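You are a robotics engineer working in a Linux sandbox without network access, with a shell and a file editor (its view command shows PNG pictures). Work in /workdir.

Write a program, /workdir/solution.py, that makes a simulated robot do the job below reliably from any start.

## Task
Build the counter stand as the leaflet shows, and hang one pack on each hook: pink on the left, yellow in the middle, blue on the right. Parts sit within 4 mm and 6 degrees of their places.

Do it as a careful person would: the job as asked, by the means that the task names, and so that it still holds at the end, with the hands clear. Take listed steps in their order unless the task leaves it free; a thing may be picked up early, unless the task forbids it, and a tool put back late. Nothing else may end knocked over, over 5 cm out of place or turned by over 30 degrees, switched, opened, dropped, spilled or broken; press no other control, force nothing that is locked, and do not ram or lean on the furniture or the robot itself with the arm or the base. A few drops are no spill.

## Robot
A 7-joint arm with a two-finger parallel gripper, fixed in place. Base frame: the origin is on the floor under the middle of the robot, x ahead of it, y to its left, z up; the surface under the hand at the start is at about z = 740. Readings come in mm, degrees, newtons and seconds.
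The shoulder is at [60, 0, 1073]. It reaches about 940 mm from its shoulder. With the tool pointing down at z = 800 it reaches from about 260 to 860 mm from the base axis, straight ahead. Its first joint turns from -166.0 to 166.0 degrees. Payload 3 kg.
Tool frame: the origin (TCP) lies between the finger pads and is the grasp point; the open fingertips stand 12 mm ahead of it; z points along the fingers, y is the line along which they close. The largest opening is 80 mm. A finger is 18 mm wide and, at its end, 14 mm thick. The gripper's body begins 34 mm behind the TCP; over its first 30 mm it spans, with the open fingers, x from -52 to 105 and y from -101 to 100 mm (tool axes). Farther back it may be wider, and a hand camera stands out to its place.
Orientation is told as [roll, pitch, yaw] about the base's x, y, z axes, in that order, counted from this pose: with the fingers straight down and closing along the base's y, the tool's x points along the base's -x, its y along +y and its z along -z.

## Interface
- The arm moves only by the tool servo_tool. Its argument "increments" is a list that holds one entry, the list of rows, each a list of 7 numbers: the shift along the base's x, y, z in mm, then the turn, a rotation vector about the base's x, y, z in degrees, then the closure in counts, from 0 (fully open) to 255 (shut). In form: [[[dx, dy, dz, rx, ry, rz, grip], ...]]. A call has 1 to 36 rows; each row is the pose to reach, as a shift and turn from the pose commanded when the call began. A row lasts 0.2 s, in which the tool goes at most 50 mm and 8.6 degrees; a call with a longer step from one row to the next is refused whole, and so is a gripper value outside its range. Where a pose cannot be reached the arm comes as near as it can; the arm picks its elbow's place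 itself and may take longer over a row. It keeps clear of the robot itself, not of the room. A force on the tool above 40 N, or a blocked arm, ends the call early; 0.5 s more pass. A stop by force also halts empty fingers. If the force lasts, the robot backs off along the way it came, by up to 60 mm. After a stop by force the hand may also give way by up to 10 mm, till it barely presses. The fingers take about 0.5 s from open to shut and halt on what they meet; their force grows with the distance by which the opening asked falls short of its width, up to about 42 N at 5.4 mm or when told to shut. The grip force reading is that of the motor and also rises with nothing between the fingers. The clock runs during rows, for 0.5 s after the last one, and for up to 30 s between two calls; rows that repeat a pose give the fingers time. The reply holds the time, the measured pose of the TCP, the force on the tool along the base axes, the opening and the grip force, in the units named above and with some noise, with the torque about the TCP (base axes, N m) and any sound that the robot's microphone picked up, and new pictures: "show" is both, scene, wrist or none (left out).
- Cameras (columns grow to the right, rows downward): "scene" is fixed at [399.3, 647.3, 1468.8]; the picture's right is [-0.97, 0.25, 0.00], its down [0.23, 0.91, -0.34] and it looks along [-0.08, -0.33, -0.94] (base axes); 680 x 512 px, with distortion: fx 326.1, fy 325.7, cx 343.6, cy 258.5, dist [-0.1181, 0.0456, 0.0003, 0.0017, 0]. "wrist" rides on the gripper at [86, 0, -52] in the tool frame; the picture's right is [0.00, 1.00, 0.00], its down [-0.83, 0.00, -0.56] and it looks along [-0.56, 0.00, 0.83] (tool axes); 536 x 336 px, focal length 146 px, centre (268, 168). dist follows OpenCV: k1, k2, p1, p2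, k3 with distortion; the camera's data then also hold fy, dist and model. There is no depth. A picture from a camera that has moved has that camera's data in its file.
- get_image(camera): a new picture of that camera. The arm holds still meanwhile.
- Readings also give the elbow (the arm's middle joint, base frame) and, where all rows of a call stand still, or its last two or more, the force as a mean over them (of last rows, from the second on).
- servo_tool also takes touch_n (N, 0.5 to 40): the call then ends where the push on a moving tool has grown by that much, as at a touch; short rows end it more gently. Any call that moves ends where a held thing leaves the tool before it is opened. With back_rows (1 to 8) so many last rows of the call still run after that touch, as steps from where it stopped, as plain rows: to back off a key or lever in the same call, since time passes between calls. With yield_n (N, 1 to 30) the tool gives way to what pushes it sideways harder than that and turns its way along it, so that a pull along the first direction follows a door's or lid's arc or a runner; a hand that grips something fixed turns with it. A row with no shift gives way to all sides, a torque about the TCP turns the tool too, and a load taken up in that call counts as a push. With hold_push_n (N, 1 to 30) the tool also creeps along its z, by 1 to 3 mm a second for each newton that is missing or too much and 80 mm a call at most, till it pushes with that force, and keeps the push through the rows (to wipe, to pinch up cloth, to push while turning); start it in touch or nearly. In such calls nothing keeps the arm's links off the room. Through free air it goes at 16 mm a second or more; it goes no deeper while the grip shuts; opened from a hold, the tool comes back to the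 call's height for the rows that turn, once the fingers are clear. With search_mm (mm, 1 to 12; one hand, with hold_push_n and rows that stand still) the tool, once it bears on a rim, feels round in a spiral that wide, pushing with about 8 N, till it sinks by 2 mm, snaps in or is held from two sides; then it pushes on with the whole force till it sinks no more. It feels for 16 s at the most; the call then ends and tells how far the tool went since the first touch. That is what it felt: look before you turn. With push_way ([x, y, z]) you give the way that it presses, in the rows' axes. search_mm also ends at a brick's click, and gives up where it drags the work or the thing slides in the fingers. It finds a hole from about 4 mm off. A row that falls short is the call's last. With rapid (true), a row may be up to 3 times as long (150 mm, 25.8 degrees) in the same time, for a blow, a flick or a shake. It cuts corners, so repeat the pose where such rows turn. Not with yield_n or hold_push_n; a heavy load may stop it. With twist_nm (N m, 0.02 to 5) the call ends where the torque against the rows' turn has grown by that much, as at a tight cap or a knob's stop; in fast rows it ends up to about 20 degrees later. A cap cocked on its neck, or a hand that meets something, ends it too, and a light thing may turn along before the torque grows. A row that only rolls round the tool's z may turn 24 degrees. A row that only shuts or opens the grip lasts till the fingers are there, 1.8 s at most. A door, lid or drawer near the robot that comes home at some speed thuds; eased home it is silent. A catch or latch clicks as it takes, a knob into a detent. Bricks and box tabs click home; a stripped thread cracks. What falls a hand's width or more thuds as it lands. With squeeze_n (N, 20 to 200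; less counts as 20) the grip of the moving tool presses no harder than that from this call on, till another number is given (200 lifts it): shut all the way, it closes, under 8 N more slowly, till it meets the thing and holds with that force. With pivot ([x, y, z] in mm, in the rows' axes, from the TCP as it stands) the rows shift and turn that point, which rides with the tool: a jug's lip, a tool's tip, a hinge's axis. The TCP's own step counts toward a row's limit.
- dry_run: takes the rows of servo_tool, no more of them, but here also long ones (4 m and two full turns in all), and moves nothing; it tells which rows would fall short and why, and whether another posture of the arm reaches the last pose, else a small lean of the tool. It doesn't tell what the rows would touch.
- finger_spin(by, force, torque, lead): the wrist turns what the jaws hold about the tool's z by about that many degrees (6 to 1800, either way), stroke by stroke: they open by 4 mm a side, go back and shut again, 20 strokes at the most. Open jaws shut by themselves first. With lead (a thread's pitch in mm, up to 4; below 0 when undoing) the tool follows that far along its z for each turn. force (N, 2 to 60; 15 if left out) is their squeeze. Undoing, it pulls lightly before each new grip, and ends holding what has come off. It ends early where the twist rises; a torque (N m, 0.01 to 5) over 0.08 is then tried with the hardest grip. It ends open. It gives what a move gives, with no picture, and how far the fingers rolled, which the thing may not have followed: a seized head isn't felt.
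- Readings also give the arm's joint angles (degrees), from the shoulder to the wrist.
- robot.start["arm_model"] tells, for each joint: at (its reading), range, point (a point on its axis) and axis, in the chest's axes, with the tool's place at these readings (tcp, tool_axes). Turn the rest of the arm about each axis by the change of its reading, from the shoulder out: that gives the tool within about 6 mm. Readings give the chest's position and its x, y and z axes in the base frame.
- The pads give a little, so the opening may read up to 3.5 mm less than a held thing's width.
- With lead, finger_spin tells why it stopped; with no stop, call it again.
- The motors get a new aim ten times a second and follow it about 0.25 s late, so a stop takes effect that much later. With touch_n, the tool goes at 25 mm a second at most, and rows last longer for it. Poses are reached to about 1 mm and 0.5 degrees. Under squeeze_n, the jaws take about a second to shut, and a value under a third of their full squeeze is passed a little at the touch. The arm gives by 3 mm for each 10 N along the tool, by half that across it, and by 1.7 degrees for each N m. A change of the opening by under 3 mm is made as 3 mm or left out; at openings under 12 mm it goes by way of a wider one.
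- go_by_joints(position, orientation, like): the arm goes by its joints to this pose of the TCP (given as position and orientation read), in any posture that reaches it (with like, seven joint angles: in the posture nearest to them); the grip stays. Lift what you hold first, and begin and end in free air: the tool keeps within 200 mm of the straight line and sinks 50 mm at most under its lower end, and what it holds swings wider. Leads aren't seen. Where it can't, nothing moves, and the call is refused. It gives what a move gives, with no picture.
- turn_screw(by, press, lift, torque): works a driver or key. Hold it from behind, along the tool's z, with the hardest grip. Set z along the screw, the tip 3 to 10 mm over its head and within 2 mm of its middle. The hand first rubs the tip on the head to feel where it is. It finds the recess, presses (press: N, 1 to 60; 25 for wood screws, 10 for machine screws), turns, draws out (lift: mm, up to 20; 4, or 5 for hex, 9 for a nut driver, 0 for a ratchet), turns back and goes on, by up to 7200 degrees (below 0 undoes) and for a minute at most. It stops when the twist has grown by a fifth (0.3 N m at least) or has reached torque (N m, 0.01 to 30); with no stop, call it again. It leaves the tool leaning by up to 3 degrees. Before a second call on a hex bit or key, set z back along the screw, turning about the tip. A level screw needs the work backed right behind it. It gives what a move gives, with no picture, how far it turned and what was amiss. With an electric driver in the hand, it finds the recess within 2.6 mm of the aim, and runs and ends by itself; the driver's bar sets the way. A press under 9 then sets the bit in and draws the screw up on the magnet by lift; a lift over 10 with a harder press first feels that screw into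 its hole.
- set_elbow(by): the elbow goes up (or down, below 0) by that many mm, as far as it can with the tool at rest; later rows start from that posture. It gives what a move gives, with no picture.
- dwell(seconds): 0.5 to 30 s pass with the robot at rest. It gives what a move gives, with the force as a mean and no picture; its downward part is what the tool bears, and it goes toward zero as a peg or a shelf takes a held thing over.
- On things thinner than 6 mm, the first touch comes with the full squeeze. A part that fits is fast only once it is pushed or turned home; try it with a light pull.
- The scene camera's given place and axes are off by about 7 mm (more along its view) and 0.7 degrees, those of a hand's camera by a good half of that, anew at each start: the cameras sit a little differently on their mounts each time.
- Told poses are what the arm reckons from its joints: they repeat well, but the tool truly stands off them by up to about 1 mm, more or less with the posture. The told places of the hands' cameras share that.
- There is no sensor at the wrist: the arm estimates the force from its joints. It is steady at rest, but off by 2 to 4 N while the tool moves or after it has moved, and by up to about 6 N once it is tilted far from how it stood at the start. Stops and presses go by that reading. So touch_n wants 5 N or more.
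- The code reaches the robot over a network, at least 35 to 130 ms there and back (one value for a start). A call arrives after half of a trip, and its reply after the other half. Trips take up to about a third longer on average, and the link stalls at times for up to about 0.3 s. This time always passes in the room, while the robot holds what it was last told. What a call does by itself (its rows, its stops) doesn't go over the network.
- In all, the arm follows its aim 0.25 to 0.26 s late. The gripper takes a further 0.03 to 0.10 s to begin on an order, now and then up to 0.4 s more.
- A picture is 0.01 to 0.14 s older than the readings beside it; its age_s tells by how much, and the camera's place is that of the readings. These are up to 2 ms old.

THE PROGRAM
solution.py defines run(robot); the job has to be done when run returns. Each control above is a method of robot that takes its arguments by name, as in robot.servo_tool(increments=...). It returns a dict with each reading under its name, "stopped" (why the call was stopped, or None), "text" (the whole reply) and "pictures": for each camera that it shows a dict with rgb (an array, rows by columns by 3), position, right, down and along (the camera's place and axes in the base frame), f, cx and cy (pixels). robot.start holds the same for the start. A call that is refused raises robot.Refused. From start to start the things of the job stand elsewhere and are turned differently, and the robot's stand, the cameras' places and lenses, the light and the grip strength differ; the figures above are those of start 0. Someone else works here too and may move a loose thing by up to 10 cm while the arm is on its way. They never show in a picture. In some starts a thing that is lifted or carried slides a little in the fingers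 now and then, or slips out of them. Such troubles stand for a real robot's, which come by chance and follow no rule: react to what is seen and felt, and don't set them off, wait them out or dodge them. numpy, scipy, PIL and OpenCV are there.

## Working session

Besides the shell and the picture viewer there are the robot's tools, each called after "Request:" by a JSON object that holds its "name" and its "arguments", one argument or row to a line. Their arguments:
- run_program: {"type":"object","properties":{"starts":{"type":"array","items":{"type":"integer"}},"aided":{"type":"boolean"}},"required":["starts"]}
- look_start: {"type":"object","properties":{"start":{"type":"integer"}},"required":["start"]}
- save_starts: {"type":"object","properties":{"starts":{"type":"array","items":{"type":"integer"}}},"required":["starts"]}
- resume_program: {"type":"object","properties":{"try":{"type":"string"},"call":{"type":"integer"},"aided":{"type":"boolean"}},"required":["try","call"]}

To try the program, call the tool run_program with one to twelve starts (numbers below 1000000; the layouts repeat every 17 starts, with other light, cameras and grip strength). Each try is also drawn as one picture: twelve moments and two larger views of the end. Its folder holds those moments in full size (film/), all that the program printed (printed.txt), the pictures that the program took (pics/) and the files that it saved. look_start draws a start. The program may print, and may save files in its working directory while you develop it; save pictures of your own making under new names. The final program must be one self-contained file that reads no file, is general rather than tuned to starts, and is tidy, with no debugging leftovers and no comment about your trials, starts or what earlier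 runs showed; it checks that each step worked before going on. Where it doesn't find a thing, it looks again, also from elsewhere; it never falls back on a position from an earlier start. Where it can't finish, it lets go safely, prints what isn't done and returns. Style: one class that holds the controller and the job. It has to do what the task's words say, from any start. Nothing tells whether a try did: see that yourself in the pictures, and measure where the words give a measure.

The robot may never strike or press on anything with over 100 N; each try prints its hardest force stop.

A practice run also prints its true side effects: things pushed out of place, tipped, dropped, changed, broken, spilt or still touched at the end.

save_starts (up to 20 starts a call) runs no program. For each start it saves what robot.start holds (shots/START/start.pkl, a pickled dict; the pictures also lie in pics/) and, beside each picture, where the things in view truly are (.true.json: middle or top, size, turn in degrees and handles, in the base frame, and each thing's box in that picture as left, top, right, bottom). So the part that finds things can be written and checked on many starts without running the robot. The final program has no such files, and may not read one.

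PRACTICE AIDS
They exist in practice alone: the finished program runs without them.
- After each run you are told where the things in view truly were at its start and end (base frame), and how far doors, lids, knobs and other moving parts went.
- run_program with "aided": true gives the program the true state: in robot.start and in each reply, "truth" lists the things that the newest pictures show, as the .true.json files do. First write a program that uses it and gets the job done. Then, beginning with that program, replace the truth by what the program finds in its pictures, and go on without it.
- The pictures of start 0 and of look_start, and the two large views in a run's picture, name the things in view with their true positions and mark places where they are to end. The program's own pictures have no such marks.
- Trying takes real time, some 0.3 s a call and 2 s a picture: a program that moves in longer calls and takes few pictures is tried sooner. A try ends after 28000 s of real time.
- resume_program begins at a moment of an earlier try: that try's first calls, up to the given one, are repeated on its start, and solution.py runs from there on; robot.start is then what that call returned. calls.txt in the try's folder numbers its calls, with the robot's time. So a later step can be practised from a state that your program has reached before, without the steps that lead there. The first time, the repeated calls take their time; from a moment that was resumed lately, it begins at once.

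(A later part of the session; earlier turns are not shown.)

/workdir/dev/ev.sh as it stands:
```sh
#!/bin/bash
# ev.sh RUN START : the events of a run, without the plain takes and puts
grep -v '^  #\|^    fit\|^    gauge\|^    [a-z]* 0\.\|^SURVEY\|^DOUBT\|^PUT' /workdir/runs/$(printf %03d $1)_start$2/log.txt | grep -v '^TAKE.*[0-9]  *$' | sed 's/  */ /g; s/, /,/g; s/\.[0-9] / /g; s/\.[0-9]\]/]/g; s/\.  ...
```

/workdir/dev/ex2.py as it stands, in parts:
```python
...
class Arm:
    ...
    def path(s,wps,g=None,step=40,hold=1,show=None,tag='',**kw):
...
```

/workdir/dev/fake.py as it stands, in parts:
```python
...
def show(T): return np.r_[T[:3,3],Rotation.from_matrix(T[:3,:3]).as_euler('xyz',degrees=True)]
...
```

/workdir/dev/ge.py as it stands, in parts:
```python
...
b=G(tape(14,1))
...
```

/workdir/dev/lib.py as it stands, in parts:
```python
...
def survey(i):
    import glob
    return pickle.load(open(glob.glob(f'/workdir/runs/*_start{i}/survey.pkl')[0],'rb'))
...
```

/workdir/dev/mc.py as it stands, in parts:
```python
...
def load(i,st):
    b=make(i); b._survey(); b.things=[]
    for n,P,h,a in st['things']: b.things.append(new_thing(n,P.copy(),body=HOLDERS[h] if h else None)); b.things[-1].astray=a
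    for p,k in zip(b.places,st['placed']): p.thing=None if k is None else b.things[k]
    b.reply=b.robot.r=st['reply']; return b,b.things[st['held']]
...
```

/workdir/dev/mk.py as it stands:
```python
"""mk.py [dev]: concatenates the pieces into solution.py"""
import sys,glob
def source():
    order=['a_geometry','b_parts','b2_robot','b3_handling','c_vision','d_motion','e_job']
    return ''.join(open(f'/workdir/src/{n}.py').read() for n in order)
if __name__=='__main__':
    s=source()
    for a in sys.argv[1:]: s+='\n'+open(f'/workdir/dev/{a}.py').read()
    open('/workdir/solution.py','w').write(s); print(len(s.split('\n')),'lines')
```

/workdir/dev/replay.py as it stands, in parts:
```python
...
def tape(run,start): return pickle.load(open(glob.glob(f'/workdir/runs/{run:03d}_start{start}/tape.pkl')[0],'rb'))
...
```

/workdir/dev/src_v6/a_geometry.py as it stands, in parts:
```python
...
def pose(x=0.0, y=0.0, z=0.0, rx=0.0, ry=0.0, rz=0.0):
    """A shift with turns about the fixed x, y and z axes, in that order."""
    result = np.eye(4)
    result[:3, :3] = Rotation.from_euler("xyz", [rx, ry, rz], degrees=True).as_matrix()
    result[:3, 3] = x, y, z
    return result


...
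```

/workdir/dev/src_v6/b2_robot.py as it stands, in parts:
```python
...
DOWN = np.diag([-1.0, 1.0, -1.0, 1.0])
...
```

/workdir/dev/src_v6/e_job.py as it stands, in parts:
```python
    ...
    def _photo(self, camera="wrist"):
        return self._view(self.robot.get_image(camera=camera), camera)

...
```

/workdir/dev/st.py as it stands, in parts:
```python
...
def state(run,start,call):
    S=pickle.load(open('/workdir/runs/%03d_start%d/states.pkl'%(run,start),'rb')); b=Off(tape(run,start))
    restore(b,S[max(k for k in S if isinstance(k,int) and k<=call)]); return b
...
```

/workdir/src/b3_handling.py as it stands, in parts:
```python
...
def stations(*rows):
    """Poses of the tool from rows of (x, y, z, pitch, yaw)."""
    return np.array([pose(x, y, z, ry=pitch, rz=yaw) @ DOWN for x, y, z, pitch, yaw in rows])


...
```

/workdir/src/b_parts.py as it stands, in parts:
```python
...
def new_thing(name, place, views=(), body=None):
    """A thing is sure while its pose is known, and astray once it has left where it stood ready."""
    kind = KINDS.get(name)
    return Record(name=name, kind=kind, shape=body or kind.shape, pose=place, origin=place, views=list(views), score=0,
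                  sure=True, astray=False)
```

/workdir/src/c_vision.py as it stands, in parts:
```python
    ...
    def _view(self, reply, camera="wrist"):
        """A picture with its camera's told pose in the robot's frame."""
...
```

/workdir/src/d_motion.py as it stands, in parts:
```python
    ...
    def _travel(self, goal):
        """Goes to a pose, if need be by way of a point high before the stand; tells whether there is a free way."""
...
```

```bash
cd /workdir/dev; for s in 216 218 220; do echo == $s; ./ev.sh 25 $s 170 | grep -v '^ search\|^LOCATE'; done; grep -h HEADER ../runs/025_*/log.txt; grep -n -A22 '^PUT blue' ../runs/025_start213/log.txt | head -26 | cut -c1-190; tail -40 ../runs/025_start213/log.txt | grep fit | cut -c1-150
```

```text
== 216
SETDOWN bar [-210 10 0 0 0 0]
FOUND bar 0.92 [-209 9 -1 0 -1 0]
TAKE bar [-209 9 -1 0 -1 0] tool [-210 -12 23 1 0 -90] w 8 roll 0 cost 2 astray
MISHAP the bar is no longer where it was
FOUND bar 0.76 [-235 -34 0 0 0 0]
TAKE bar [-235 -34 0 0 0 0] tool [-235 -56 23 0 0 -90] w 8 roll 0 cost 2 astray
MISHAP the hook slipped out of the fingers
FOUND hook 0.82 [-193 -112 16 0 0 1]
TAKE hook [-193 -112 16 0 0 1] tool [-193 -107 30 0 0 -88] w 15 roll 0 cost 0 astray
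HEADER middle [-3 -1 303 0 0 0] 5 0.85
real 929 cpu 92
== 218
FOUND strip 0.96 [-62 344 8 0 69 89]
DRAG strip [-62 344 8 0 69 89] tool [-203 362 25 0 30 -90] by [80 0] strain 13 cost 3 PUSH
FOUND strip 0.97 [17 343 9 0 73 89]
TAKE strip [17 343 9 0 73 89] tool [127 359 24 0 0 0] w 35 roll 0 cost 18 sink astray
SETDOWN strip [17 140 299 151 -89 -151]
FOUND strip 1.09 [17 139 299 178 -89 -177]
TAKE strip [17 139 299 -178 89 2] tool [-14 169 299 90 0 -89] w 3 roll 0 cost 0 astray
MISHAP the bar is no longer in its place
SETDOWN hook [-210 -80 17 0 0 120]
FOUND bar 0.78 [-17 15 65 19 0 -2]
FOUND hook 1.02 [-209 -78 16 0 0 119]
TAKE bar [-17 15 65 19 0 -2] tool [-17 10 79 0 19 -92] w 8 roll 0 cost 0 astray
TAKE hook [-209 -78 16 0 0 119] tool [-209 -78 30 0 -18 29] w 15 roll 0 cost 2 astray
MISHAP the hook slipped out of the fingers
FOUND hook 0.85 [-164 -96 16 0 0 0]
TAKE hook [-164 -96 16 0 0 0] tool [-164 -96 30 0 19 -90] w 15 roll 0 cost 9 astray
HEADER middle [-3 0 304 0 0 0] 5 0.89
real 1070 cpu 139
== 220
MISHAP the fingers met something on their way to the bar
FOUND bar 0.96 [0 202 0 0 0 92]
TAKE bar [0 202 0 0 0 -87] tool [-67 199 17 0 0 -177] w 8 roll 0 cost 11 astray
HEADER middle [-4 0 304 0 -1 0] 5 0.79
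real 869 cpu 80
HEADER middle [ -4.1   0.5 304.9   0.1  -1.    0.1] 5 0.77
HEADER middle [ -4.4  -2.1 304.2   0.   -0.9  -0. ] 5 0.79
HEADER middle [ -4.  -1. 303.  -0.  -1.   0.] 4 0.77
HEADER middle [ -3.7  -0.9 303.7  -0.1  -0.8  -0. ] 5 0.82
HEADER middle [ -3.3  -1.2 303.7  -0.1  -0.8   0. ] 5 0.85
HEADER middle [ -4.1  -2.1 304.1   0.1  -0.9   0.1] 5 0.86
HEADER middle [ -3.7  -0.6 304.2   0.1  -0.8   0.1] 5 0.89
HEADER middle [ -4.1  -0.2 304.3   0.   -1.    0. ] 5 0.79
209:PUT blue [-46.1 -84.5  24.    0.    0.    0. ]
210-  #147 344s move [-87.8 -64.2 147.6   0.1   0.2  90.3] F [-1.0, -0.8, 1.0] op 1.9 q3 19 q4 113 q6 43
211-  #148 345s set_elbow [-87.8 -64.2 147.7   0.1   0.2  90.2] F [-1.0, -0.8, 1.0] op 1.9 q3 19 q4 113 q6 43 out of reach, approached as far as the arm can: row 1
212-  #149 photo
213-    gauge blue 0.73 slide [-0.7 -0.1 -1.1] [0.2 0.  0.1]  
214-    fit hook 0.32 [-12.1 -85.3 121.8  -0.    0.4  -0.2] moved [-0.  -0.5 -0.5 -0.   0.   0.2] 
215-  #150 346s feel [-88.8 -64.6 146.8   0.1   0.2  90.2] F [-0.5, -1.8, 0.4] op 1.9 q3 19 q4 113 q6 43
216-  #151 348s feel [-86.  -65.6 121.1   0.1   0.2  90.2] F [-0.8, 0.4, 2.9] op 1.9 q3 18 q4 112 q6 40
217-  #152 351s feel [-47.  -65.2 120.5   0.1   0.1  89.7] F [-0.6, -0.7, 0.4] op 1.9 q3 16 q4 102 q6 45
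218-  #153 352s feel [-46.2 -64.8 115.8   0.6   0.3  90.2] F [0.1, 0.4, 2.1] op 1.9 q3 16 q4 102 q6 45
219-  #154 353s move [-47.4 -65.1 115.7   0.4   0.3  90.1] F [-3.1, -2.5, 2.5] op 11.9 q3 16 q4 102 q6 44
220-  #155 356s feel [-45.6 -65.1 167.9   0.6   0.3  90.2] F [0.1, 1.3, -0.2] op 13.0 q3 17 q4 101 q6 50
221-  #156 photo
222-DOUBT blue [-46.2 -85.1  23.5   0.    0.    0. ]
223-    fit blue 0.20 [-46.2 -85.1  23.5   0.    0.    0. ] moved [0. 0. 0. 0. 0. 0.] 
224-LOCATE blue from call 157
225-  #157 361s move [ -45.3 -193.4  274.     0.1  -20.    90.3] F [-2.3, 0.9, 2.4] op 13.0 q3 22 q4 82 q6 74
226-  #158 362s set_elbow [ -45.5 -193.6  274.1    0.1  -20.    90.3] F [-2.0, 1.0, 2.3] op 13.0 q3 22 q4 82 q6 74 out of reach, approached as far as the arm can: row 1
227-  #159 photo
228-  #160 366s move [-154.2  -85.9  274.6   -0.4  -20.1   -0. ] F [-2.2, 1.5, 1.9] op 13.0 q3 17 q4 137 q6 26
229-  #161 photo
230-  #162 372s move [-46.9  23.5 273.8   0.2 -20.  -90.1] F [-0.6, 1.1, 0.7] op 13.0 q3 8 q4 97 q6 65
231-  #163 photo
--
398:PUT blue [-49.2 -86.8 144.5   0.    0.    0. ]
399-  #288 652s move [-91.2 -65.7 268.9  -0.1   0.1  89.9] F [-1.2, -1.3, 2.3] op 1.9 q3 -8 q4 109 q6 57
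    fit header 0.50 [ -3.6   0.3 270.    0.1  -0.5   0.1] moved [-0.   0.2 -0.2  0.1 -0.5  0.1] 
    fit upright 0.66 [  0.8 140.5  13.8   0.3  -1.1   0.3] moved [ 0.6  0.5 -0.3  0.2 -0.3  0. ] 
    fit upright 0.73 [   1.7 -139.5   14.1   -0.    -1.3   -0.2] moved [ 1.5  0.5  0.1  0.1 -0.5 -0. ] 
    fit strip 0.62 [-100.    -2.    14.9   -0.1   -1.2   -0.2] moved [-1.6 -0.8 -1.3 -0.1 -0.6  0. ] 
    fit bar 0.65 [-12.    1.1 105.1  -0.1  -0.6  -0. ] moved [ 0.3  0.3 -0.5 -0.1 -0.5 -0. ] 
    fit hook 0.70 [-12.2 -84.7 121.7  -0.    0.3  -0.2] moved [-0.1  0.6 -0.1 -0.  -0.1  0. ] 
    fit hook 0.51 [-13.3  85.5 122.3  -0.1  -2.6   0. ] moved [-0.3 -0.7 -0.5 -0.  -0.1  0.1] 
    fit hook 0.74 [-14.3   0.9 121.9  -0.   -3.3  -0.3] moved [-0.6 -0.8 -0.5 -0.  -0.4  0.2] 
    fit blue 0.80 [-45.9 -87.5  21.2   1.4  -1.6  11.4] moved [-0.8 -0.2 -0.2  0.2 -0.6  1.9] 
    fit pink 0.92 [-47.   86.1  22.7  -0.3  -0.3   0. ] moved [-3.4 -0.9 -0.1 -0.2  1.4 -0. ] 
    fit yellow 0.73 [-47.6   1.5  21.9   0.   -0.8  -3.7] moved [-3.7  0.2 -0.3 -0.   0.9 -3.6] 
    fit bar 0.69 [-14.8  -0.4 227.2  -0.4  -1.3  -0.1] moved [ 0.6  0.5 -0.2 -0.4 -0.3 -0.2] 
    fit hook 0.84 [-16.2 -86.  244.2  -0.   -3.6   0.1] moved [-0.2  0.4 -0.8  0.   0.1 -0.1] 
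    fit hook 0.58 [-16.2  83.3 244.4   0.1  -4.6  -0.5] moved [-0.4 -0.6 -0.5 -0.  -0.6  0.1] 
    fit hook 0.74 [-16.4  -0.9 243.6  -0.1  -3.8   0.2] moved [-0.4 -0.1 -1.1  0.  -0.1  0. ] 
    fit blue 0.88 [-51.2 -86.4 144.8   0.3   4.6   1.7] moved [-4.2  0.3  0.7  0.2  5.5  1.3] 
    fit pink 0.86 [-50.5  84.  145.1  -1.3   1.7   1.1] moved [-3.1 -1.7  1.  -1.3  2.9  2.4] 
    fit yellow 0.85 [-51.6  -1.5 144.6  -0.6   2.5  -0.3] moved [-4.5  0.1  0.7 -0.6  4.  -1.1] 
    fit header 0.88 [ -2.8   0.3 269.   -0.   -0.6   0. ] moved [ 0.9  0.  -1.  -0.1 -0.2 -0.1] 
```

View /workdir/runs/025_start213/film.png

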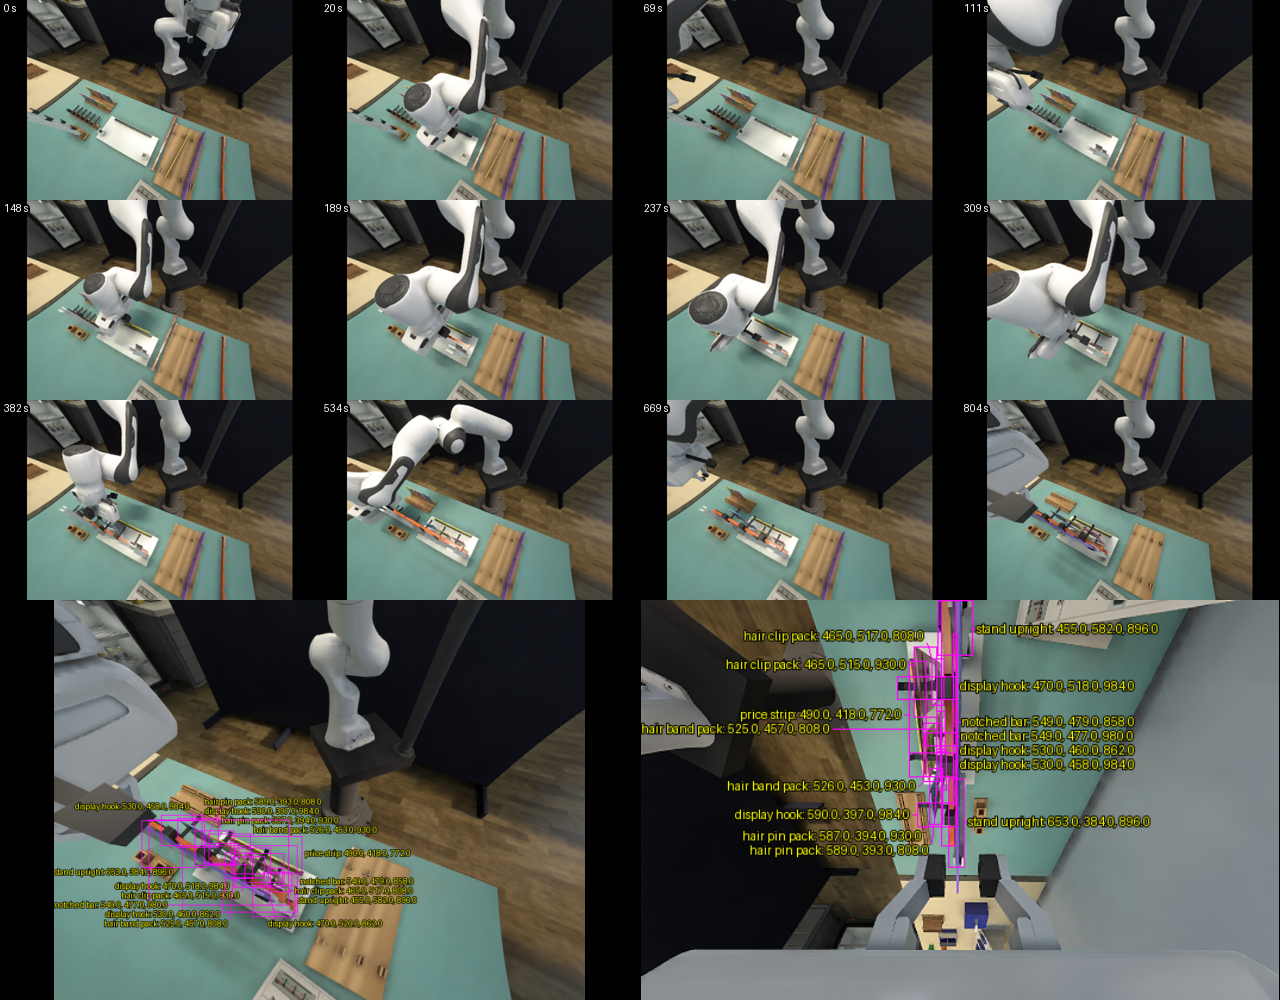

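```bash
cd /workdir/dev; cat resume.py x2.py st.py; sed -n 1,40p lib.py; cat > tw.py <<'E'
import glob,re,numpy as np
A=[]
for f in sorted(glob.glob('/workdir/runs/0*/log.txt')):
    L=open(f).read().split('\n')
    k=[i for i,l in enumerate(L) if l.startswith('PUT header')]
    if not k: continue
    seen={}
    for l in L[k[-1]:]:
        m=re.match(r'    fit (pink|blue|yellow) (\S+) \[([^\]]*)\]',l)
        if m:
            v=np.array(m[3].split(),float); seen[m[1],v[2]>100]=v
    for key,v in seen.items():
        A.append(v)
        if abs(v[5])>5 or abs(v[3])>5: print(f.split('/')[-2],key,v)
A=np.array(A); print(len(A),A.std(0).round(1),np.percentile(abs(A[:,3:]),[50,90,99],axis=0).round(1))
E
python3 tw.py
```

```text
# ---- development: goes on from the state of an earlier try
def resumed(robot, run, call):
    T = pickle.load(open(f'/workdir/runs/{run}/tape.pkl', 'rb')); S = pickle.load(open(f'/workdir/runs/{run}/states.pkl', 'rb'))
    st = S[max(k for k in S if isinstance(k, int) and k <= call + 1)]
    tape = Tape(robot); tape.states = {}; tape.events = []; now = robot.start; tape.start = T[0][2]; tape.tape = [T[0]]
    b = Builder(tape); tape.b = b
    b.reply = now if 'position' in now else next(r for n, k, r in T[call::-1] if 'position' in r)
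    for k in ('frame', 'eye', 'mount', 'white', 'table_tint', 'hand_rim', 'opening', 'grip', 'held_width'): setattr(b, k, st[k])
    b.room = st['room'].astype(float); b.snags = list(st['snags'])
    for name, P, sure, astray, holder in st['things']:
        th = new_thing(name, P.copy(), body=HOLDERS[holder] if holder else None); th.sure, th.astray = sure, astray; b.things.append(th)
    for p, i in zip(b.places, st['placed']): p.thing = None if i is None else b.things[i]
    return tape, b
def run(robot):
    tape, b = resumed(robot, RUN, CALL); t = time.time()
    try: play(b)
    except Exception:
        note(traceback.format_exc()); print(traceback.format_exc()[-300:])
    note('real %.0f cpu %.0f' % (time.time() - t, time.process_time())); print(LOG[-1], 'calls', len(tape.tape), *tape.events[:8])
    open('log.txt', 'w').write('\n'.join(LOG) + '\n'); pickle.dump(tape.tape, open('tape.pkl', 'wb')); pickle.dump(tape.states, open('states.pkl', 'wb'))
class Twist(Logged):
    def build(s):
        s._find_base()
        for like,goal in (([160,46,-123,138,39,76,-69],OVERVIEW[2]),([150,-50,-160,67,8,67,-94],OVERVIEW[0]),([-140,40,150,130,-30,70,0],OVERVIEW[1]),([160,46,-123,138,39,76,-69],OVERVIEW[1])):
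            s._travel(goal); r=s.reply
            for st in np.linspace(r['joint angles'],like,6)[1:]:
                try: s.reply=s.robot.go_by_joints(position=r['position'],orientation=r['orientation'],like=st.tolist())
                except s.robot.Refused as e: print('refused',e)
            print('wound',s.reply['joint angles'],s.reply['clock'])
            print(s._travel(OVERVIEW[3]),s.mishap,s.reply['joint angles'],s.reply['clock']); s.mishap=None
Builder=Twist
"""state(run,start,call): builder restored at the latest snapshot; views(b,a,z): photos between calls"""
from gd import *
def state(run,start,call):
    S=pickle.load(open('/workdir/runs/%03d_start%d/states.pkl'%(run,start),'rb')); b=Off(tape(run,start))
    restore(b,S[max(k for k in S if isinstance(k,int) and k<=call)]); return b
def views(b,a,z): return [b.at(n) for n in b.photos if a<=n<=z]
def crops(b,vs,things,centre,half=70,k=3):
    out=[]
    for v in vs:
        im=draw(b,v,things,k,False) if things!='dark' else lib.big((b._colours(v)[things][...,None]*np.ones(3)*255).astype(np.uint8),k); u=(b._project(v,np.array(centre,float))[0]*k).astype(int); h=half*k
        im=np.pad(im,((h,h),(h,h),(0,0))); u=np.clip(u,0,[im.shape[1]-2*h-1,im.shape[0]-2*h-1]) if b._project(v,np.array(centre,float))[1] else np.zeros(2,int)
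        out.append(im[u[1]:u[1]+2*h,u[0]:u[0]+2*h][::-1,::-1])
    return out
import pickle, json, cv2, numpy as np
def load_start(i): return pickle.load(open(f'/workdir/shots/{i}/start.pkl','rb'))
def load_pic(path):
    c=json.load(open(path.replace('.png','.json')))
    c={k:(np.array(v,float) if isinstance(v,list) else v) for k,v in c.items()}
    c['rgb']=cv2.imread(path)[:,:,::-1].copy()
    return c
def K(c): return np.array([[c['f'],0,c['cx']],[0,c.get('fy',c['f']),c['cy']],[0,0,1.]])
def Rc(c): return np.array([c['right'],c['down'],c['along']],float)
def proj(c,P):
    P=np.asarray(P,float); q=(P-c['position'])@Rc(c).T
    x=q[...,0]/q[...,2]; y=q[...,1]/q[...,2]
    if 'dist' in c:
        k1,k2,p1,p2,k3=c['dist']; r2=x*x+y*y; g=1+k1*r2+k2*r2*r2+k3*r2**3
        x,y=x*g+2*p1*x*y+p2*(r2+2*x*x), y*g+p1*(r2+2*y*y)+2*p2*x*y
    return np.stack([c['f']*x+c['cx'],c.get('fy',c['f'])*y+c['cy']],-1)
def ray(c,uv):
    uv=np.asarray(uv,float).reshape(-1,1,2)
    n=cv2.undistortPoints(uv,K(c),np.array(c.get('dist',np.zeros(5)),float)).reshape(-1,2)
    d=np.c_[n,np.ones(len(n))]@Rc(c)
    return d/np.linalg.norm(d,axis=1,keepdims=True)
def onz(c,uv,z):
    d=ray(c,uv); return c['position']+d*((z-c['position'][2])/d[:,2])[:,None]
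def onplane(c,uv,axis,v):
    d=ray(c,uv); return c['position']+d*((v-c['position'][axis])/d[:,axis])[:,None]
def tri(obs):
    A=np.zeros((3,3));b=np.zeros(3)
    for c,uv in obs:
        d=ray(c,uv)[0];M=np.eye(3)-np.outer(d,d);A+=M;b+=M@c['position']
    return np.linalg.solve(A,b)
def ortho(c,o,ex,ey,w,h,s=1.0,interp=cv2.INTER_CUBIC):
    u,v=np.meshgrid(np.arange(int(w*s))/s,np.arange(int(h*s))/s)
    P=np.asarray(o,float)+u[...,None]*np.asarray(ex,float)+v[...,None]*np.asarray(ey,float)
    uv=proj(c,P).astype(np.float32)
    return cv2.remap(c['rgb'],uv[...,0],uv[...,1],interp)
def save(name,im): cv2.imwrite('/workdir/v/'+name+'.png',np.ascontiguousarray(im[:,:,::-1]))
def big(im,k): return cv2.resize(im,None,fx=k,fy=k,interpolation=cv2.INTER_CUBIC)
def grid(ims,n):
    ims=list(ims)
    while len(ims)%n: ims.append(np.zeros_like(ims[0]))
025_start213 ('blue', np.False_) [-45.9 -87.5  21.2   1.4  -1.6  11.4]
245 [ 3.  70.6 60.8  0.3  1.3  1.2] [[0.1 1.3 0.4]
 [0.5 1.9 1.7]
 [1.2 4.  3.3]]
```

```bash
cd /workdir/dev; cat > x3.py <<'E'
RUN, CALL = '025_start204', 329
def play(b):
    b.opening = 20
    b.things.append(new_thing('header', pose(z=270)))
    print(b._travel(stations((-100, 100, 480, -30, 0))[0]), b._travel(stations((70, 230, 490, -75, 0))[0]), show(b.tool @ DOWN), show(b.frame))
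    b._photo('scene'); b._photo()
E
python3 mk.py log resume x3; tail -3 ../runs/025_start204/calls.txt | cut -c1-200; python3 - <<'E'
import sys; sys.path.insert(0,'/workdir/dev')
from lib import survey
for i in range(17):
    try: d=survey(i); print(i,d['O'],d['yaw'])
    except Exception as e: print(i,e)
E
cat ../shots/0/pics/*scene*.true.json | head -c 900
```

```text
2077 lines
327 721.5 s servo_tool
328 722.9 s servo_tool
329 723.0 s get_image
0 [487.79689783 417.35028843 740.        ] 45
1 [452.79689783 381.35028843 740.        ] 45
2 [540. -50. 740.] 0
3 [590. -50. 740.] 0
4 [ 590. -150.  740.] 0
5 [452.79689783 452.35028843 740.        ] 45
6 [522.79689783 310.35028843 740.        ] 45
7 [558.79689783 417.35028843 740.        ] 45
8 [452.79689783 381.35028843 740.        ] 45
9 [558.79689783 487.35028843 740.        ] 45
10 [522.79689783 381.35028843 740.        ] 45
11 list index out of range
12 [593.79689783 381.35028843 740.        ] 45
13 [522.79689783 381.35028843 740.        ] 45
14 [452.79689783 381.35028843 740.        ] 45
15 [593.79689783 381.35028843 740.        ] 45
16 [522.79689783 381.35028843 740.        ] 45
{"time_s": 0.0, "things": [{"name": "stand upright", "centre": [707.0, 283.0, 890.0], "size": [20.0, 29.0, 285.0], "yaw": -45.0, "tilt": 0, "foot_top_z": [748.0, 1033.0], "box": [102, 186, 187, 255]}, {"name": "stand upright", "centre": [763.0, 226.0, 890.0], "size": [20.0, 29.0, 285.0], "yaw": -45.0, "tilt": 0, "foot_top_z": [748.0, 1033.0], "box": [71, 166, 160, 240]}, {"name": "notched bar", "centre": [269.0, 531.0, 759.0], "size": [314.0, 16.0, 22.0], "yaw": 45.0, "tilt": 0, "foot_top_z": [748.0, 770.0], "box": [352, 243, 425, 369]}, {"name": "display hook", "centre": [622.0, 233.0, 781.0], "size": [18.0, 69.0, 37.0], "yaw": -45.0, "tilt":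 2, "foot_top_z": [761.0, 800.0], "box": [199, 211, 225, 236]}, {"name": "hair clip pack", "centre": [581.0, 58.0, 794.0], "size": [64.0, 14.0, 92.0], "yaw": -45.0, "tilt": 0, "foot_top_z": [748.0, 840.0], "box": [203, 138, 234, 169]}, {"name": "dis
```

Request:
{"name": "resume_program", "arguments": {
  "try": "025_start204",
  "call": 329,
  "aided": true
}}

```text
start 204: the program ran to its end; ended at 730 s after 4 calls; force stops 0; side effects: none; picture: runs/026_start204/film.png
truly, at the start (base frame, mm): stand upright middle [707.0, 282.0, 890.0], turned -45.0 degrees; stand upright middle [764.0, 226.0, 890.0], turned -45.0 degrees; notched bar middle [270.0, 531.0, 759.0], turned 45.0 degrees; display hook middle [622.0, 233.0, 781.0], turned -45.0 degrees; hair clip pack middle [581.0, 58.0, 794.0], turned -45.0 degrees; display hook middle [650.0, 204.0, 781.0], turned -45.0 degrees; hair band pack middle [638.0, 1.0, 794.0], turned -45.0 degrees; display hook middle [678.0, 176.0, 781.0], turned -45.0 degrees; hair pin pack middle [525.0, 114.0, 794.0], turned -45.0 degrees; notched bar middle [234.0, 566.0, 759.0], turned 45.0 degrees; display hook middle [707.0, 148.0, 781.0], turned -45.0 degrees; hair clip pack middle [679.0, 42.0, 794.0], turned -45.0 degrees; display hook middle [735.0, 119.0, 781.0], turned -45.0 degrees; hair band pack middle [566.0, 155.0, 794.0], turned -45.0 degrees; display hook middle [763.0, 91.0, 781.0], turned -45.0 degrees; hair pin pack middle [622.0, 99.0, 794.0], turned -45.0 degrees
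truly, at the end (base frame, mm): stand upright middle [384.0, 511.0, 896.0], turned -45.0 degrees; stand upright middle [582.0, 313.0, 896.0], turned -45.0 degrees; notched bar middle [480.0, 408.0, 858.0], turned -45.0 degrees; display hook middle [460.0, 387.0, 984.0], turned -45.0 degrees; hair clip pack middle [395.0, 444.0, 930.0], turned -45.0 degrees; display hook middle [460.0, 388.0, 862.0], turned -45.0 degrees; hair band pack middle [455.0, 383.0, 930.0], turned -45.0 degrees; display hook middle [520.0, 328.0, 862.0], turned -45.0 degrees; hair pin pack middle [516.0, 323.0, 930.0], turned -45.0 degrees; notched bar middle [479.0, 406.0, 980.0], turned -45.0 degrees; display hook middle [400.0, 449.0, 862.0], turned -45.0 degrees; hair clip pack middle [395.0, 445.0, 808.0], turned -45.0 degrees; display hook middle [399.0, 447.0, 984.0], turned -45.0 degrees; hair band pack middle [456.0, 384.0, 808.0], turned -45.0 degrees; display hook middle [520.0, 326.0, 984.0], turned -45.0 degrees; hair pin pack middle [516.0, 323.0, 808.0], turned -45.0 degrees
True True [ 70.5 229.4 489.2  -0.3 -75.2   0.4] [489.1 417.9 740.2   0.    0.   44.9]
real 4 cpu 2 calls 5
```

View /workdir/runs/026_start204/film.png

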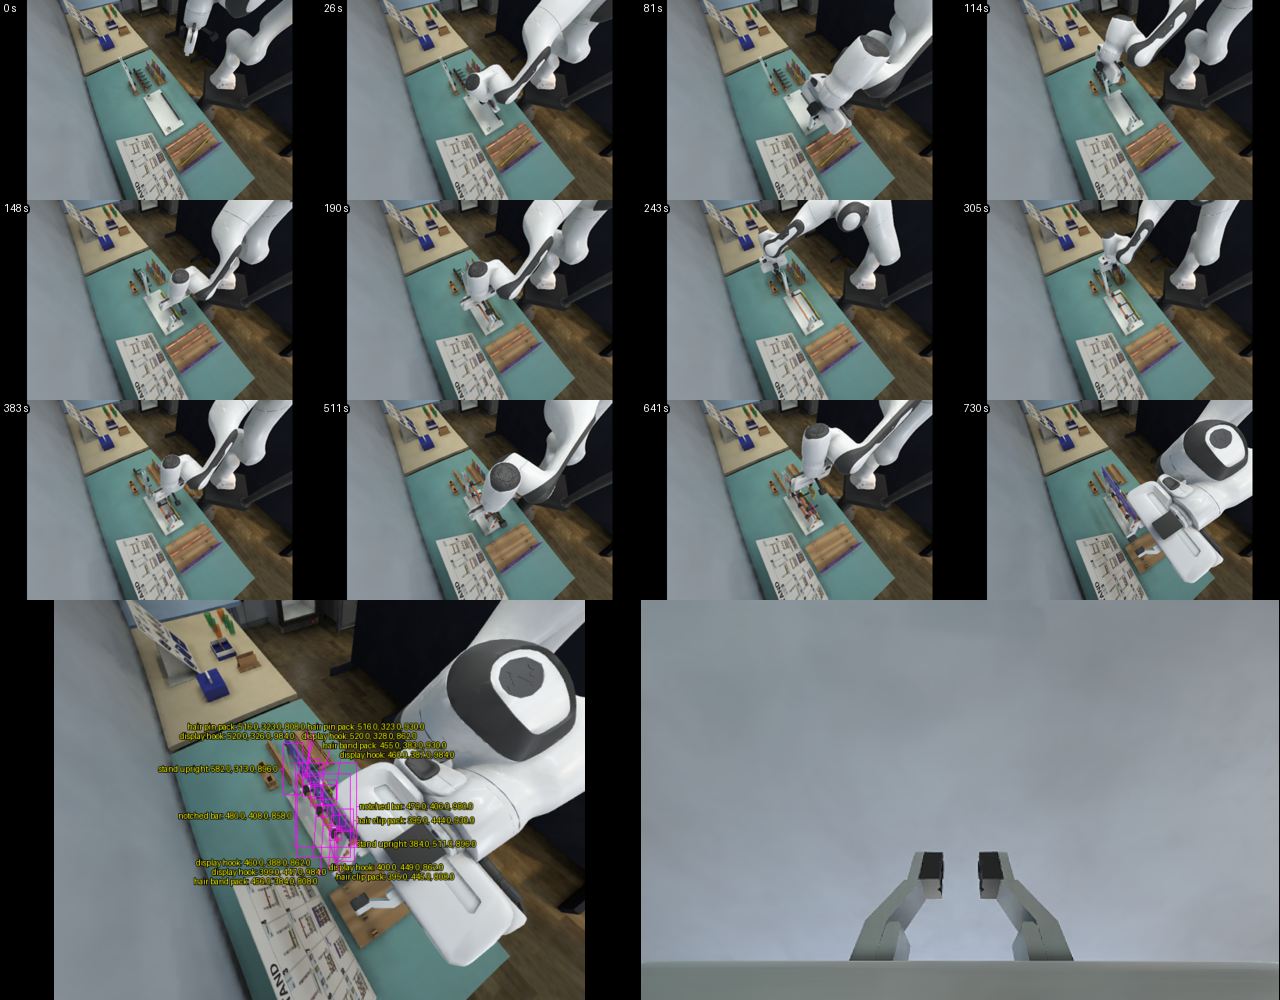

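```bash
cd /workdir/dev; python3 - <<'E'
import pickle
T=pickle.load(open('/workdir/runs/026_start204/tape.pkl','rb'))
for n,k,r in T[-2:]: print(n,k,[(t['name'],t['centre'],t['tilt']) for t in r.get('truth',[])])
E
```

```text
get_image {'camera': 'scene'} [('stand upright', [384.0, 511.0, 896.0], 1), ('stand upright', [582.0, 313.0, 896.0], 1), ('notched bar', [480.0, 408.0, 858.0], 4), ('display hook', [460.0, 387.0, 984.0], 7), ('hair clip pack', [395.0, 444.0, 930.0], 1), ('display hook', [460.0, 388.0, 862.0], 7), ('hair band pack', [455.0, 383.0, 930.0], 1), ('display hook', [520.0, 328.0, 862.0], 7), ('hair pin pack', [516.0, 323.0, 930.0], 1), ('notched bar', [479.0, 406.0, 980.0], 4), ('display hook', [400.0, 449.0, 862.0], 7), ('hair clip pack', [395.0, 445.0, 808.0], 1), ('display hook', [399.0, 447.0, 984.0], 7), ('hair band pack', [456.0, 384.0, 808.0], 1), ('display hook', [520.0, 326.0, 984.0], 7), ('hair pin pack', [516.0, 323.0, 808.0], 1)]
get_image {'camera': 'wrist'} [('stand upright', [384.0, 511.0, 896.0], 1), ('stand upright', [582.0, 313.0, 896.0], 1), ('notched bar', [480.0, 408.0, 858.0], 4), ('display hook', [460.0, 387.0, 984.0], 7), ('hair clip pack', [395.0, 444.0, 930.0], 1), ('display hook', [460.0, 388.0, 862.0], 7), ('hair band pack', [455.0, 383.0, 930.0], 1), ('display hook', [520.0, 328.0, 862.0], 7), ('hair pin pack', [516.0, 323.0, 930.0], 1), ('notched bar', [479.0, 406.0, 980.0], 4), ('display hook', [400.0, 449.0, 862.0], 7), ('hair clip pack', [395.0, 445.0, 808.0], 1), ('display hook', [399.0, 447.0, 984.0], 7), ('hair band pack', [456.0, 384.0, 808.0], 1), ('display hook', [520.0, 326.0, 984.0], 7), ('hair pin pack', [516.0, 323.0, 808.0], 1)]
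```

```bash
cd /workdir; ls -t v | grep -i 'leaf\|lf' | head; ls v | wc -l; ls v | head -150 | tr '\n' ' '; grep -h 'fit \(hook\|bar\|upright\).*tilt' runs/0{09,10,12,13,14}*/log.txt | sed 's/.*fit \([a-z]*\).*tilt \([0-9]*\).*/\1 \2/' | sort | uniq -c | sort -k2,2 -k3,3n | head -40; grep -il 'click' runs/*/log.txt | head
```

```text
9
a.png b.png c.png g1.png m0.png m1.png m2.png s0.png s165.png     106 bar 0
     64 bar 1
      5 bar 2
     15 bar 4
      5 bar 21
     29 hook 0
     21 hook 1
     92 hook 2
     32 hook 3
     62 hook 4
     17 hook 5
     48 hook 6
     85 hook 7
      1 hook 25
    148 upright 0
     69 upright 1
      1 upright 18grep: runs/009*/log.txt: No such file or directory
grep: runs/010*/log.txt: No such file or directory
```

```bash
cd /workdir/dev; ./py <<'E'
import pickle,cv2,numpy as np,lib
from st import *
b=state(25,204,60)
T=tape(25,204)
print([n for n in b.photos][:14])
lf=[t for t in b.things if t.name=='leaflet'][0]; print(lf.pose.round(2))
v=b._view(b.robot.start if hasattr(b.robot,'start') else T[0][2],'scene') if 0 else None
E
ls ../pics | head; ls ../runs/003_start4 ../runs/002_start14/pics | head -40
```

```text
[2, 4, 6, 8, 10, 12, 14, 16, 19, 21, 24, 26, 32, 37]
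[[  0.9   0.    0.5 110.7]
 [ -0.    1.   -0.  312. ]
 [ -0.5  -0.    0.9   1.2]
 [  0.    0.    0.    1. ]]
../runs/002_start14/pics:
000_scene.json
000_scene.png
000_wrist.json
000_wrist.png

../runs/003_start4:
pics
```

```bash
cd /workdir/dev; n=$(grep -n 'no longer in its place' ../runs/025_start218/log.txt | cut -d: -f1); sed -n "$((n-42)),$((n))p" ../runs/025_start218/log.txt | sed 's/  */ /g' | cut -c1-170; grep -n -A9 '^PUT \(upright\|strip\|bar\|hook\|header\)' ../runs/025_start204/log.txt | grep 'PUT\|stop\|touch' | sed 's/  */ /g' | cut -c1-200 | head -40
```

```text
 #154 photo
 gauge bar 0.59 slide [ 2. 0. 10.7] [-0.1 -0.1 0. ] SLID
 #155 381s feel [-37.2 57.6 170.1 -0.1 -11.5 90. ] F [0.5, -1.6, -1.6] op 7.4 q3 -32 q4 134 q6 40
 #156 383s feel [-15.5 58.2 163.7 -0.1 -11.6 87.6] F [-2.0, -4.0, -0.5] op 7.4 q3 -30 q4 130 q6 40
 #157 384s feel [-15.5 54.5 163.8 0. -11.9 87.9] F [-5.0, -1.4, -2.0] op 7.4 q3 -30 q4 130 q6 41
 #158 385s feel [-15.3 54.6 163.7 0.6 -11.7 88.3] F [-2.1, -1.8, -0.2] op 7.6 q3 -30 q4 129 q6 42 stopped in row 2: the force on the tool changed by as much as was asked;
 #159 387s move [-36.7 57.4 170.8 -0.4 -11.8 90.7] F [1.0, -0.4, -0.8] op 7.4 q3 -30 q4 134 q6 40
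 #160 photo
 gauge bar 0.61 slide [ 0. 0.3 -0.1] [-0. -0. 0.2] 
 #161 388s feel [-37.2 58.3 169.4 -0.4 -11.9 90.2] F [1.0, -0.6, -1.3] op 7.4 q3 -30 q4 134 q6 39
 #162 390s feel [-15.1 58.6 163.6 0.4 -11.3 87.6] F [-2.6, -4.5, 0.7] op 7.4 q3 -30 q4 129 q6 41
 #163 391s feel [-15.5 54.7 163.8 0. -11.9 88.1] F [-4.7, -3.4, -0.4] op 7.4 q3 -29 q4 130 q6 41
 #164 392s feel [-15.5 54.8 163.6 0.4 -11.7 88.3] F [-2.4, -2.5, -1.0] op 7.6 q3 -29 q4 129 q6 41 stopped in row 2: the force on the tool changed by as much as was asked;
 #165 394s move [-35.3 58.5 169.9 -0.5 -11.5 91. ] F [0.8, -0.9, -1.4] op 7.4 q3 -29 q4 134 q6 39
 #166 photo
 gauge bar 0.56 slide [-0. -0. 0.] [-0. -0.1 -0. ] 
 #167 396s feel [-36.4 57.8 170.7 -0.2 -12.1 90.4] F [1.1, -1.3, -0.2] op 7.4 q3 -29 q4 134 q6 40
 #168 397s feel [-15. 57.6 163.7 0.3 -11.4 87.6] F [-5.0, -5.1, 2.4] op 7.4 q3 -28 q4 129 q6 41
 #169 398s feel [-14.3 55.6 163.2 0.2 -11.7 88.2] F [-9.9, -6.8, 1.6] op 7.6 q3 -28 q4 129 q6 41
 #170 400s feel [-10.3 54.7 164.1 0. -11.6 89.9] F [-12.1, -5.5, 1.3] op 8.1 q3 -28 q4 128 q6 41
 #171 400s feel [-10.4 54.8 161.3 -0.2 -11.2 90.1] F [-12.0, -7.6, 4.1] op 8.3 q3 -28 q4 128 q6 41
 #172 402s feel [-12.2 54.9 136.7 -0.5 -11.8 90.2] F [-13.9, -9.9, 5.6] op 8.1 q3 -26 q4 129 q6 38
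 #173 405s move [-15.7 55.3 135.6 0.3 -11.9 88.2] F [1.1, -0.5, -0.1] op 24.5 q3 -26 q4 129 q6 38 out of reach, approached as far as the arm can: row 1 (row 1: the arm ca
 #174 407s feel [ -6.7 42.4 187.5 0.3 -11.8 88.2] F [0.9, -0.7, -1.5] op 24.5 q3 -28 q4 127 q6 44
 #175 photo
 fit bar 0.61 [-14. 1.8 105.9 0.2 0.5 -0.6] moved [-1.6 1.8 0.6 0.2 0.5 -0.5] 
TAKE hook [ -10.8 -384.9 40.1 0.2 -2. 0.4] tool [ -11.3 -384.9 54.1 2.1 -15.8 -90.1] w 15.1 roll 0 cost 2.6 
 #176 414s move [-115.4 -338.4 258. -1.8 -14.6 -75.7] F [0.9, 0.3, -0.5] op 31.3 q3 -26 q4 131 q6 38
 #177 417s move [ -12.8 -370.7 104.2 2.4 -15.9 -89.9] F [0.8, -1.6, -0.3] op 31.3 q3 -22 q4 112 q6 25
 #178 418s set_elbow [ -13. -370.8 104.2 2.4 -15.9 -89.8] F [0.6, -1.2, -0.7] op 31.3 q3 -10 q4 111 q6 26 out of reach, approached as far as the arm can: row 1
 #179 photo
 fit hook 0.95 [ -10. -385.1 39.5 0.1 -1.7 -0.2] moved [ 0.8 -0.2 -0.6 -0.1 0.3 -0.6] 
 #180 420s feel [ -11.4 -373.6 91.7 1.9 -16. -90.7] F [0.9, -0.4, 0.5] op 31.3 q3 -11 q4 110 q6 26
 #181 423s feel [ -10.2 -385.3 53.9 1.7 -15.5 -90.7] F [-0.2, -1.3, -0.6] op 31.3 q3 -10 q4 107 q6 24
 #182 425s move [ -10.3 -385.4 53.8 1.7 -15.5 -90.7] F [-0.4, -1.5, -0.5] op 14.9 q3 -10 q4 107 q6 24
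 #183 428s feel [ -10.6 -385.5 105.6 1.7 -15.5 -90.7] F [0.2, -0.9, -0.2] op 14.9 q3 -10 q4 108 q6 28
PUT hook [-14.8 -83.3 122.7 0. 0. 0. ]
 #184 435s move [-16.3 -82.9 178.9 -0.1 -16. -89.9] F [-0.2, -0.9, -1.6] op 14.9 q3 4 q4 129 q6 41
 #185 photo
 gauge hook 0.87 slide [ 0.7 0. -1.1] [0. 0.7 0.1] 
DOUBT bar [-14. 1.8 105.9 0.2 0.5 -0.6]
 fit bar 0.06 [-14. 1.8 105.9 0.2 0.5 -0.6] moved [0. 0. 0. 0. 0. 0.] 
MISHAP the bar is no longer in its place
53:PUT upright [ 0. 140. 14.3 0. 0. 0. ]
71:PUT upright [ 0. -140. 14.3 0. 0. 0. ]
76- #47 113s feel [ -0.2 -139.3 277.2 -0.5 -25.4 0.5] F [0.0, 0.4, -0.7] op 20.0 q3 -5 q4 127 q6 22 stopped in row 14: the force on the tool changed by as much as was asked; the commanded pose now lie
90:PUT strip [-99. 0. 16. 0. 0. 0.]
95- #61 144s feel [-98.8 28.8 57.2 -0.1 -0.5 -90.1] F [0.0, -1.3, 0.7] op 2.2 q3 1 q4 136 q6 21 stopped in row 10: the force on the tool changed by as much as was asked; the commanded pose now lies on
114:PUT bar [-12.2 -0.2 105.5 0. 0. -0.1]
137:PUT hook [-12.4 -85.4 123.1 0. 0. 0. ]
145- #98 219s feel [-12.2 -86.6 137.6 0. -18.9 -90.1] F [0.3, -0.8, 1.2] op 15.2 q3 -14 q4 119 q6 38 stopped in row 5: the force on the tool changed by as much as was asked; the commanded pose now lie
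159:PUT hook [-12.2 84.6 122.8 0. 0. 0. ]
167- #114 258s feel [-12.3 85.5 138.2 -0.4 -19.3 90. ] F [0.6, -0.6, 1.5] op 15.2 q3 17 q4 119 q6 38 stopped in row 5: the force on the tool changed by as much as was asked; the commanded pose now lie
180:PUT hook [-12.2 -0.5 123.2 0. 0. 0. ]
188- #129 291s feel [-12.4 -1.8 136.9 0.1 11.5 90.5] F [-0.1, -0.3, 1.0] op 15.2 q3 20 q4 118 q6 43 stopped in row 5: the force on the tool changed by as much as was asked; the commanded pose now lies
273:PUT bar [-15.2 -0.1 227.6 0. 0. -0.1]
296:PUT hook [-15.5 -86.1 245. 0. 0. 0. ]
318:PUT hook [-15.3 84. 244.9 0. 0. 0. ]
340:PUT hook [-15.6 -1. 245. 0. 0. 0. ]
433:PUT header [ -2.6 -0.1 270.3 0. 0. 0.1]
```

```bash
cd /workdir/dev; python3 - <<'E'
import pickle,glob,numpy as np,os
done=0
for f in sorted(glob.glob('/workdir/runs/01[2-6]*/tape.pkl')):
    log=open(f.replace('tape.pkl','log.txt')).read()
    if 'truth-est' not in log or 'MISHAP' in log: continue
    T=pickle.load(open(f,'rb')); last=None; print(f)
    for i,(n,k,r) in enumerate(T):
        t=r.get('truth')
        if not t or len(t)<16: continue
        row=lambda nm,c=lambda x:True:[x['tilt'] for x in sorted(t,key=lambda x:(x['centre'][2]>920,x['centre'][0]-x['centre'][1])) if nm in x['name'] and c(x)]
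        s=(row('upright'),row('bar',lambda x:x['centre'][2]>800),row('hook',lambda x:x['centre'][2]>850),len(row('pack',lambda x:x['centre'][2]>800)))
        if s!=last: print('  ',i,*s)
        last=s
    done+=1
    if done==2: break
E
```

```text
/workdir/runs/012_start0/tape.pkl
   0 [0, 0] [] [] 0
   69 [0, 0] [0] [] 0
   70 [0, 0] [1] [] 0
   79 [0, 0] [0] [] 0
   87 [0, 0] [0] [1] 0
   90 [1, 1] [1] [1] 0
   91 [0, 0] [0] [1] 0
   93 [0, 0] [0] [3] 0
   103 [0, 0] [0] [1, 3] 0
   106 [1, 1] [1] [0, 4] 0
   107 [0, 0] [1] [0, 4] 0
   108 [0, 0] [0] [0, 3] 0
   109 [0, 0] [0] [3, 3] 0
   117 [0, 0] [0] [3, 0, 3] 0
   120 [1, 1] [2] [5, 0, 5] 0
   121 [0, 0] [0] [3, 0, 3] 0
   123 [0, 0] [3] [5, 5, 5] 0
   130 [0, 0] [3] [5, 5, 5] 1
   136 [0, 0] [3] [6, 6, 6] 1
   145 [0, 0] [3] [6, 6, 6] 2
   152 [1, 1] [4] [7, 7, 7] 2
   159 [1, 1] [4] [7, 7, 7] 3
   177 [1, 1] [10, 4] [7, 7, 7] 3
   178 [1, 1] [4, 0] [7, 7, 7] 3
   181 [1, 1] [4, 1] [7, 7, 7] 3
   183 [0, 1] [4, 0] [7, 7, 7] 3
   184 [1, 0] [4, 0] [7, 7, 7] 3
   186 [1, 1] [4, 1] [7, 7, 7] 3
   195 [1, 1] [4, 1] [7, 7, 7, 0] 3
   200 [1, 1] [4, 0] [7, 7, 7, 0] 3
   201 [1, 1] [4, 1] [7, 7, 7, 4] 3
   210 [1, 1] [4, 1] [7, 7, 7, 0, 4] 3
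   213 [1, 1] [4, 1] [7, 7, 7, 1, 4] 3
   215 [0, 1] [4, 0] [7, 7, 7, 1, 3] 3
   216 [1, 1] [4, 1] [7, 7, 7, 4, 4] 3
   224 [1, 1] [4, 1] [7, 7, 7, 4, 1, 4] 3
   229 [1, 1] [4, 1] [7, 7, 7, 3, 0, 3] 3
   230 [1, 1] [4, 1] [7, 7, 7, 4, 4, 4] 3
   238 [1, 1] [4, 1] [7, 7, 7, 4, 4, 4] 4
   244 [1, 1] [4, 4] [7, 7, 7, 7, 7, 7] 4
   253 [1, 1] [4, 4] [7, 7, 7, 7, 7, 7] 5
   267 [1, 1] [4, 4] [7, 7, 7, 7, 7, 7] 6
/workdir/runs/012_start4/tape.pkl
   0 [0, 0] [] [] 0
   72 [0, 0] [0] [] 0
   73 [0, 0] [1] [] 0
   78 [1, 0] [1] [] 0
   80 [0, 0] [1] [] 0
   81 [0, 1] [0] [] 0
   82 [0, 0] [0] [] 0
   92 [0, 0] [0] [1] 0
   95 [1, 1] [1] [0] 0
   96 [0, 0] [0] [0] 0
   98 [0, 0] [0] [3] 0
   108 [0, 0] [0] [0, 3] 0
   112 [1, 1] [1] [0, 4] 0
   113 [0, 0] [0] [0, 3] 0
   115 [0, 0] [0] [3, 3] 0
   123 [0, 0] [0] [3, 2, 3] 0
   127 [1, 1] [2] [5, 2, 5] 0
   128 [0, 0] [0] [3, 2, 3] 0
   129 [0, 0] [0] [3, 1, 3] 0
   130 [0, 0] [2] [5, 5, 5] 0
   137 [0, 0] [2] [5, 5, 5] 1
   144 [0, 0] [3] [6, 6, 6] 1
   152 [0, 0] [3] [6, 6, 6] 2
   158 [0, 0] [4] [7, 6, 7] 2
   159 [1, 1] [4] [7, 7, 7] 2
   166 [1, 1] [4] [7, 7, 7] 3
   172 [0, 0] [4] [7, 9, 7] 3
   173 [1, 1] [4] [7, 7, 7] 3
   186 [1, 1] [10, 4] [7, 7, 7] 3
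   187 [1, 1] [4, 2] [7, 7, 7] 3
   189 [1, 1] [4, 1] [7, 7, 7] 3
   190 [1, 1] [4, 2] [7, 7, 7] 3
   191 [1, 1] [4, 1] [7, 7, 7] 3
   192 [0, 1] [3, 2] [7, 7, 7] 3
   193 [0, 0] [3, 2] [7, 7, 7] 3
   194 [0, 0] [3, 1] [7, 7, 7] 3
   195 [1, 1] [4, 1] [7, 7, 7] 3
   203 [1, 1] [4, 1] [7, 7, 7, 2] 3
   208 [1, 1] [4, 0] [7, 7, 7, 2] 3
   209 [1, 1] [4, 1] [7, 7, 7, 4] 3
   219 [1, 1] [4, 1] [7, 7, 7, 0, 4] 3
   221 [1, 1] [4, 1] [7, 7, 7, 1, 4] 3
   223 [1, 1] [4, 1] [7, 7, 7, 0, 4] 3
   224 [1, 1] [4, 1] [7, 7, 7, 0, 3] 3
   225 [1, 1] [4, 1] [7, 7, 7, 4, 4] 3
   233 [1, 1] [4, 1] [7, 7, 7, 4, 0, 4] 3
   238 [1, 1] [4, 0] [7, 7, 7, 3, 0, 3] 3
   239 [1, 1] [4, 1] [7, 7, 7, 4, 4, 4] 3
   247 [1, 1] [4, 1] [7, 7, 7, 4, 4, 4] 4
   253 [1, 1] [4, 4] [7, 7, 7, 7, 7, 7] 4
   263 [1, 1] [4, 4] [7, 7, 7, 7, 7, 7] 5
   269 [1, 1] [4, 4] [7, 7, 7, 12, 7, 8] 5
   270 [1, 1] [4, 4] [7, 7, 7, 7, 7, 7] 5
   278 [1, 1] [4, 4] [7, 7, 7, 7, 7, 7] 6
```

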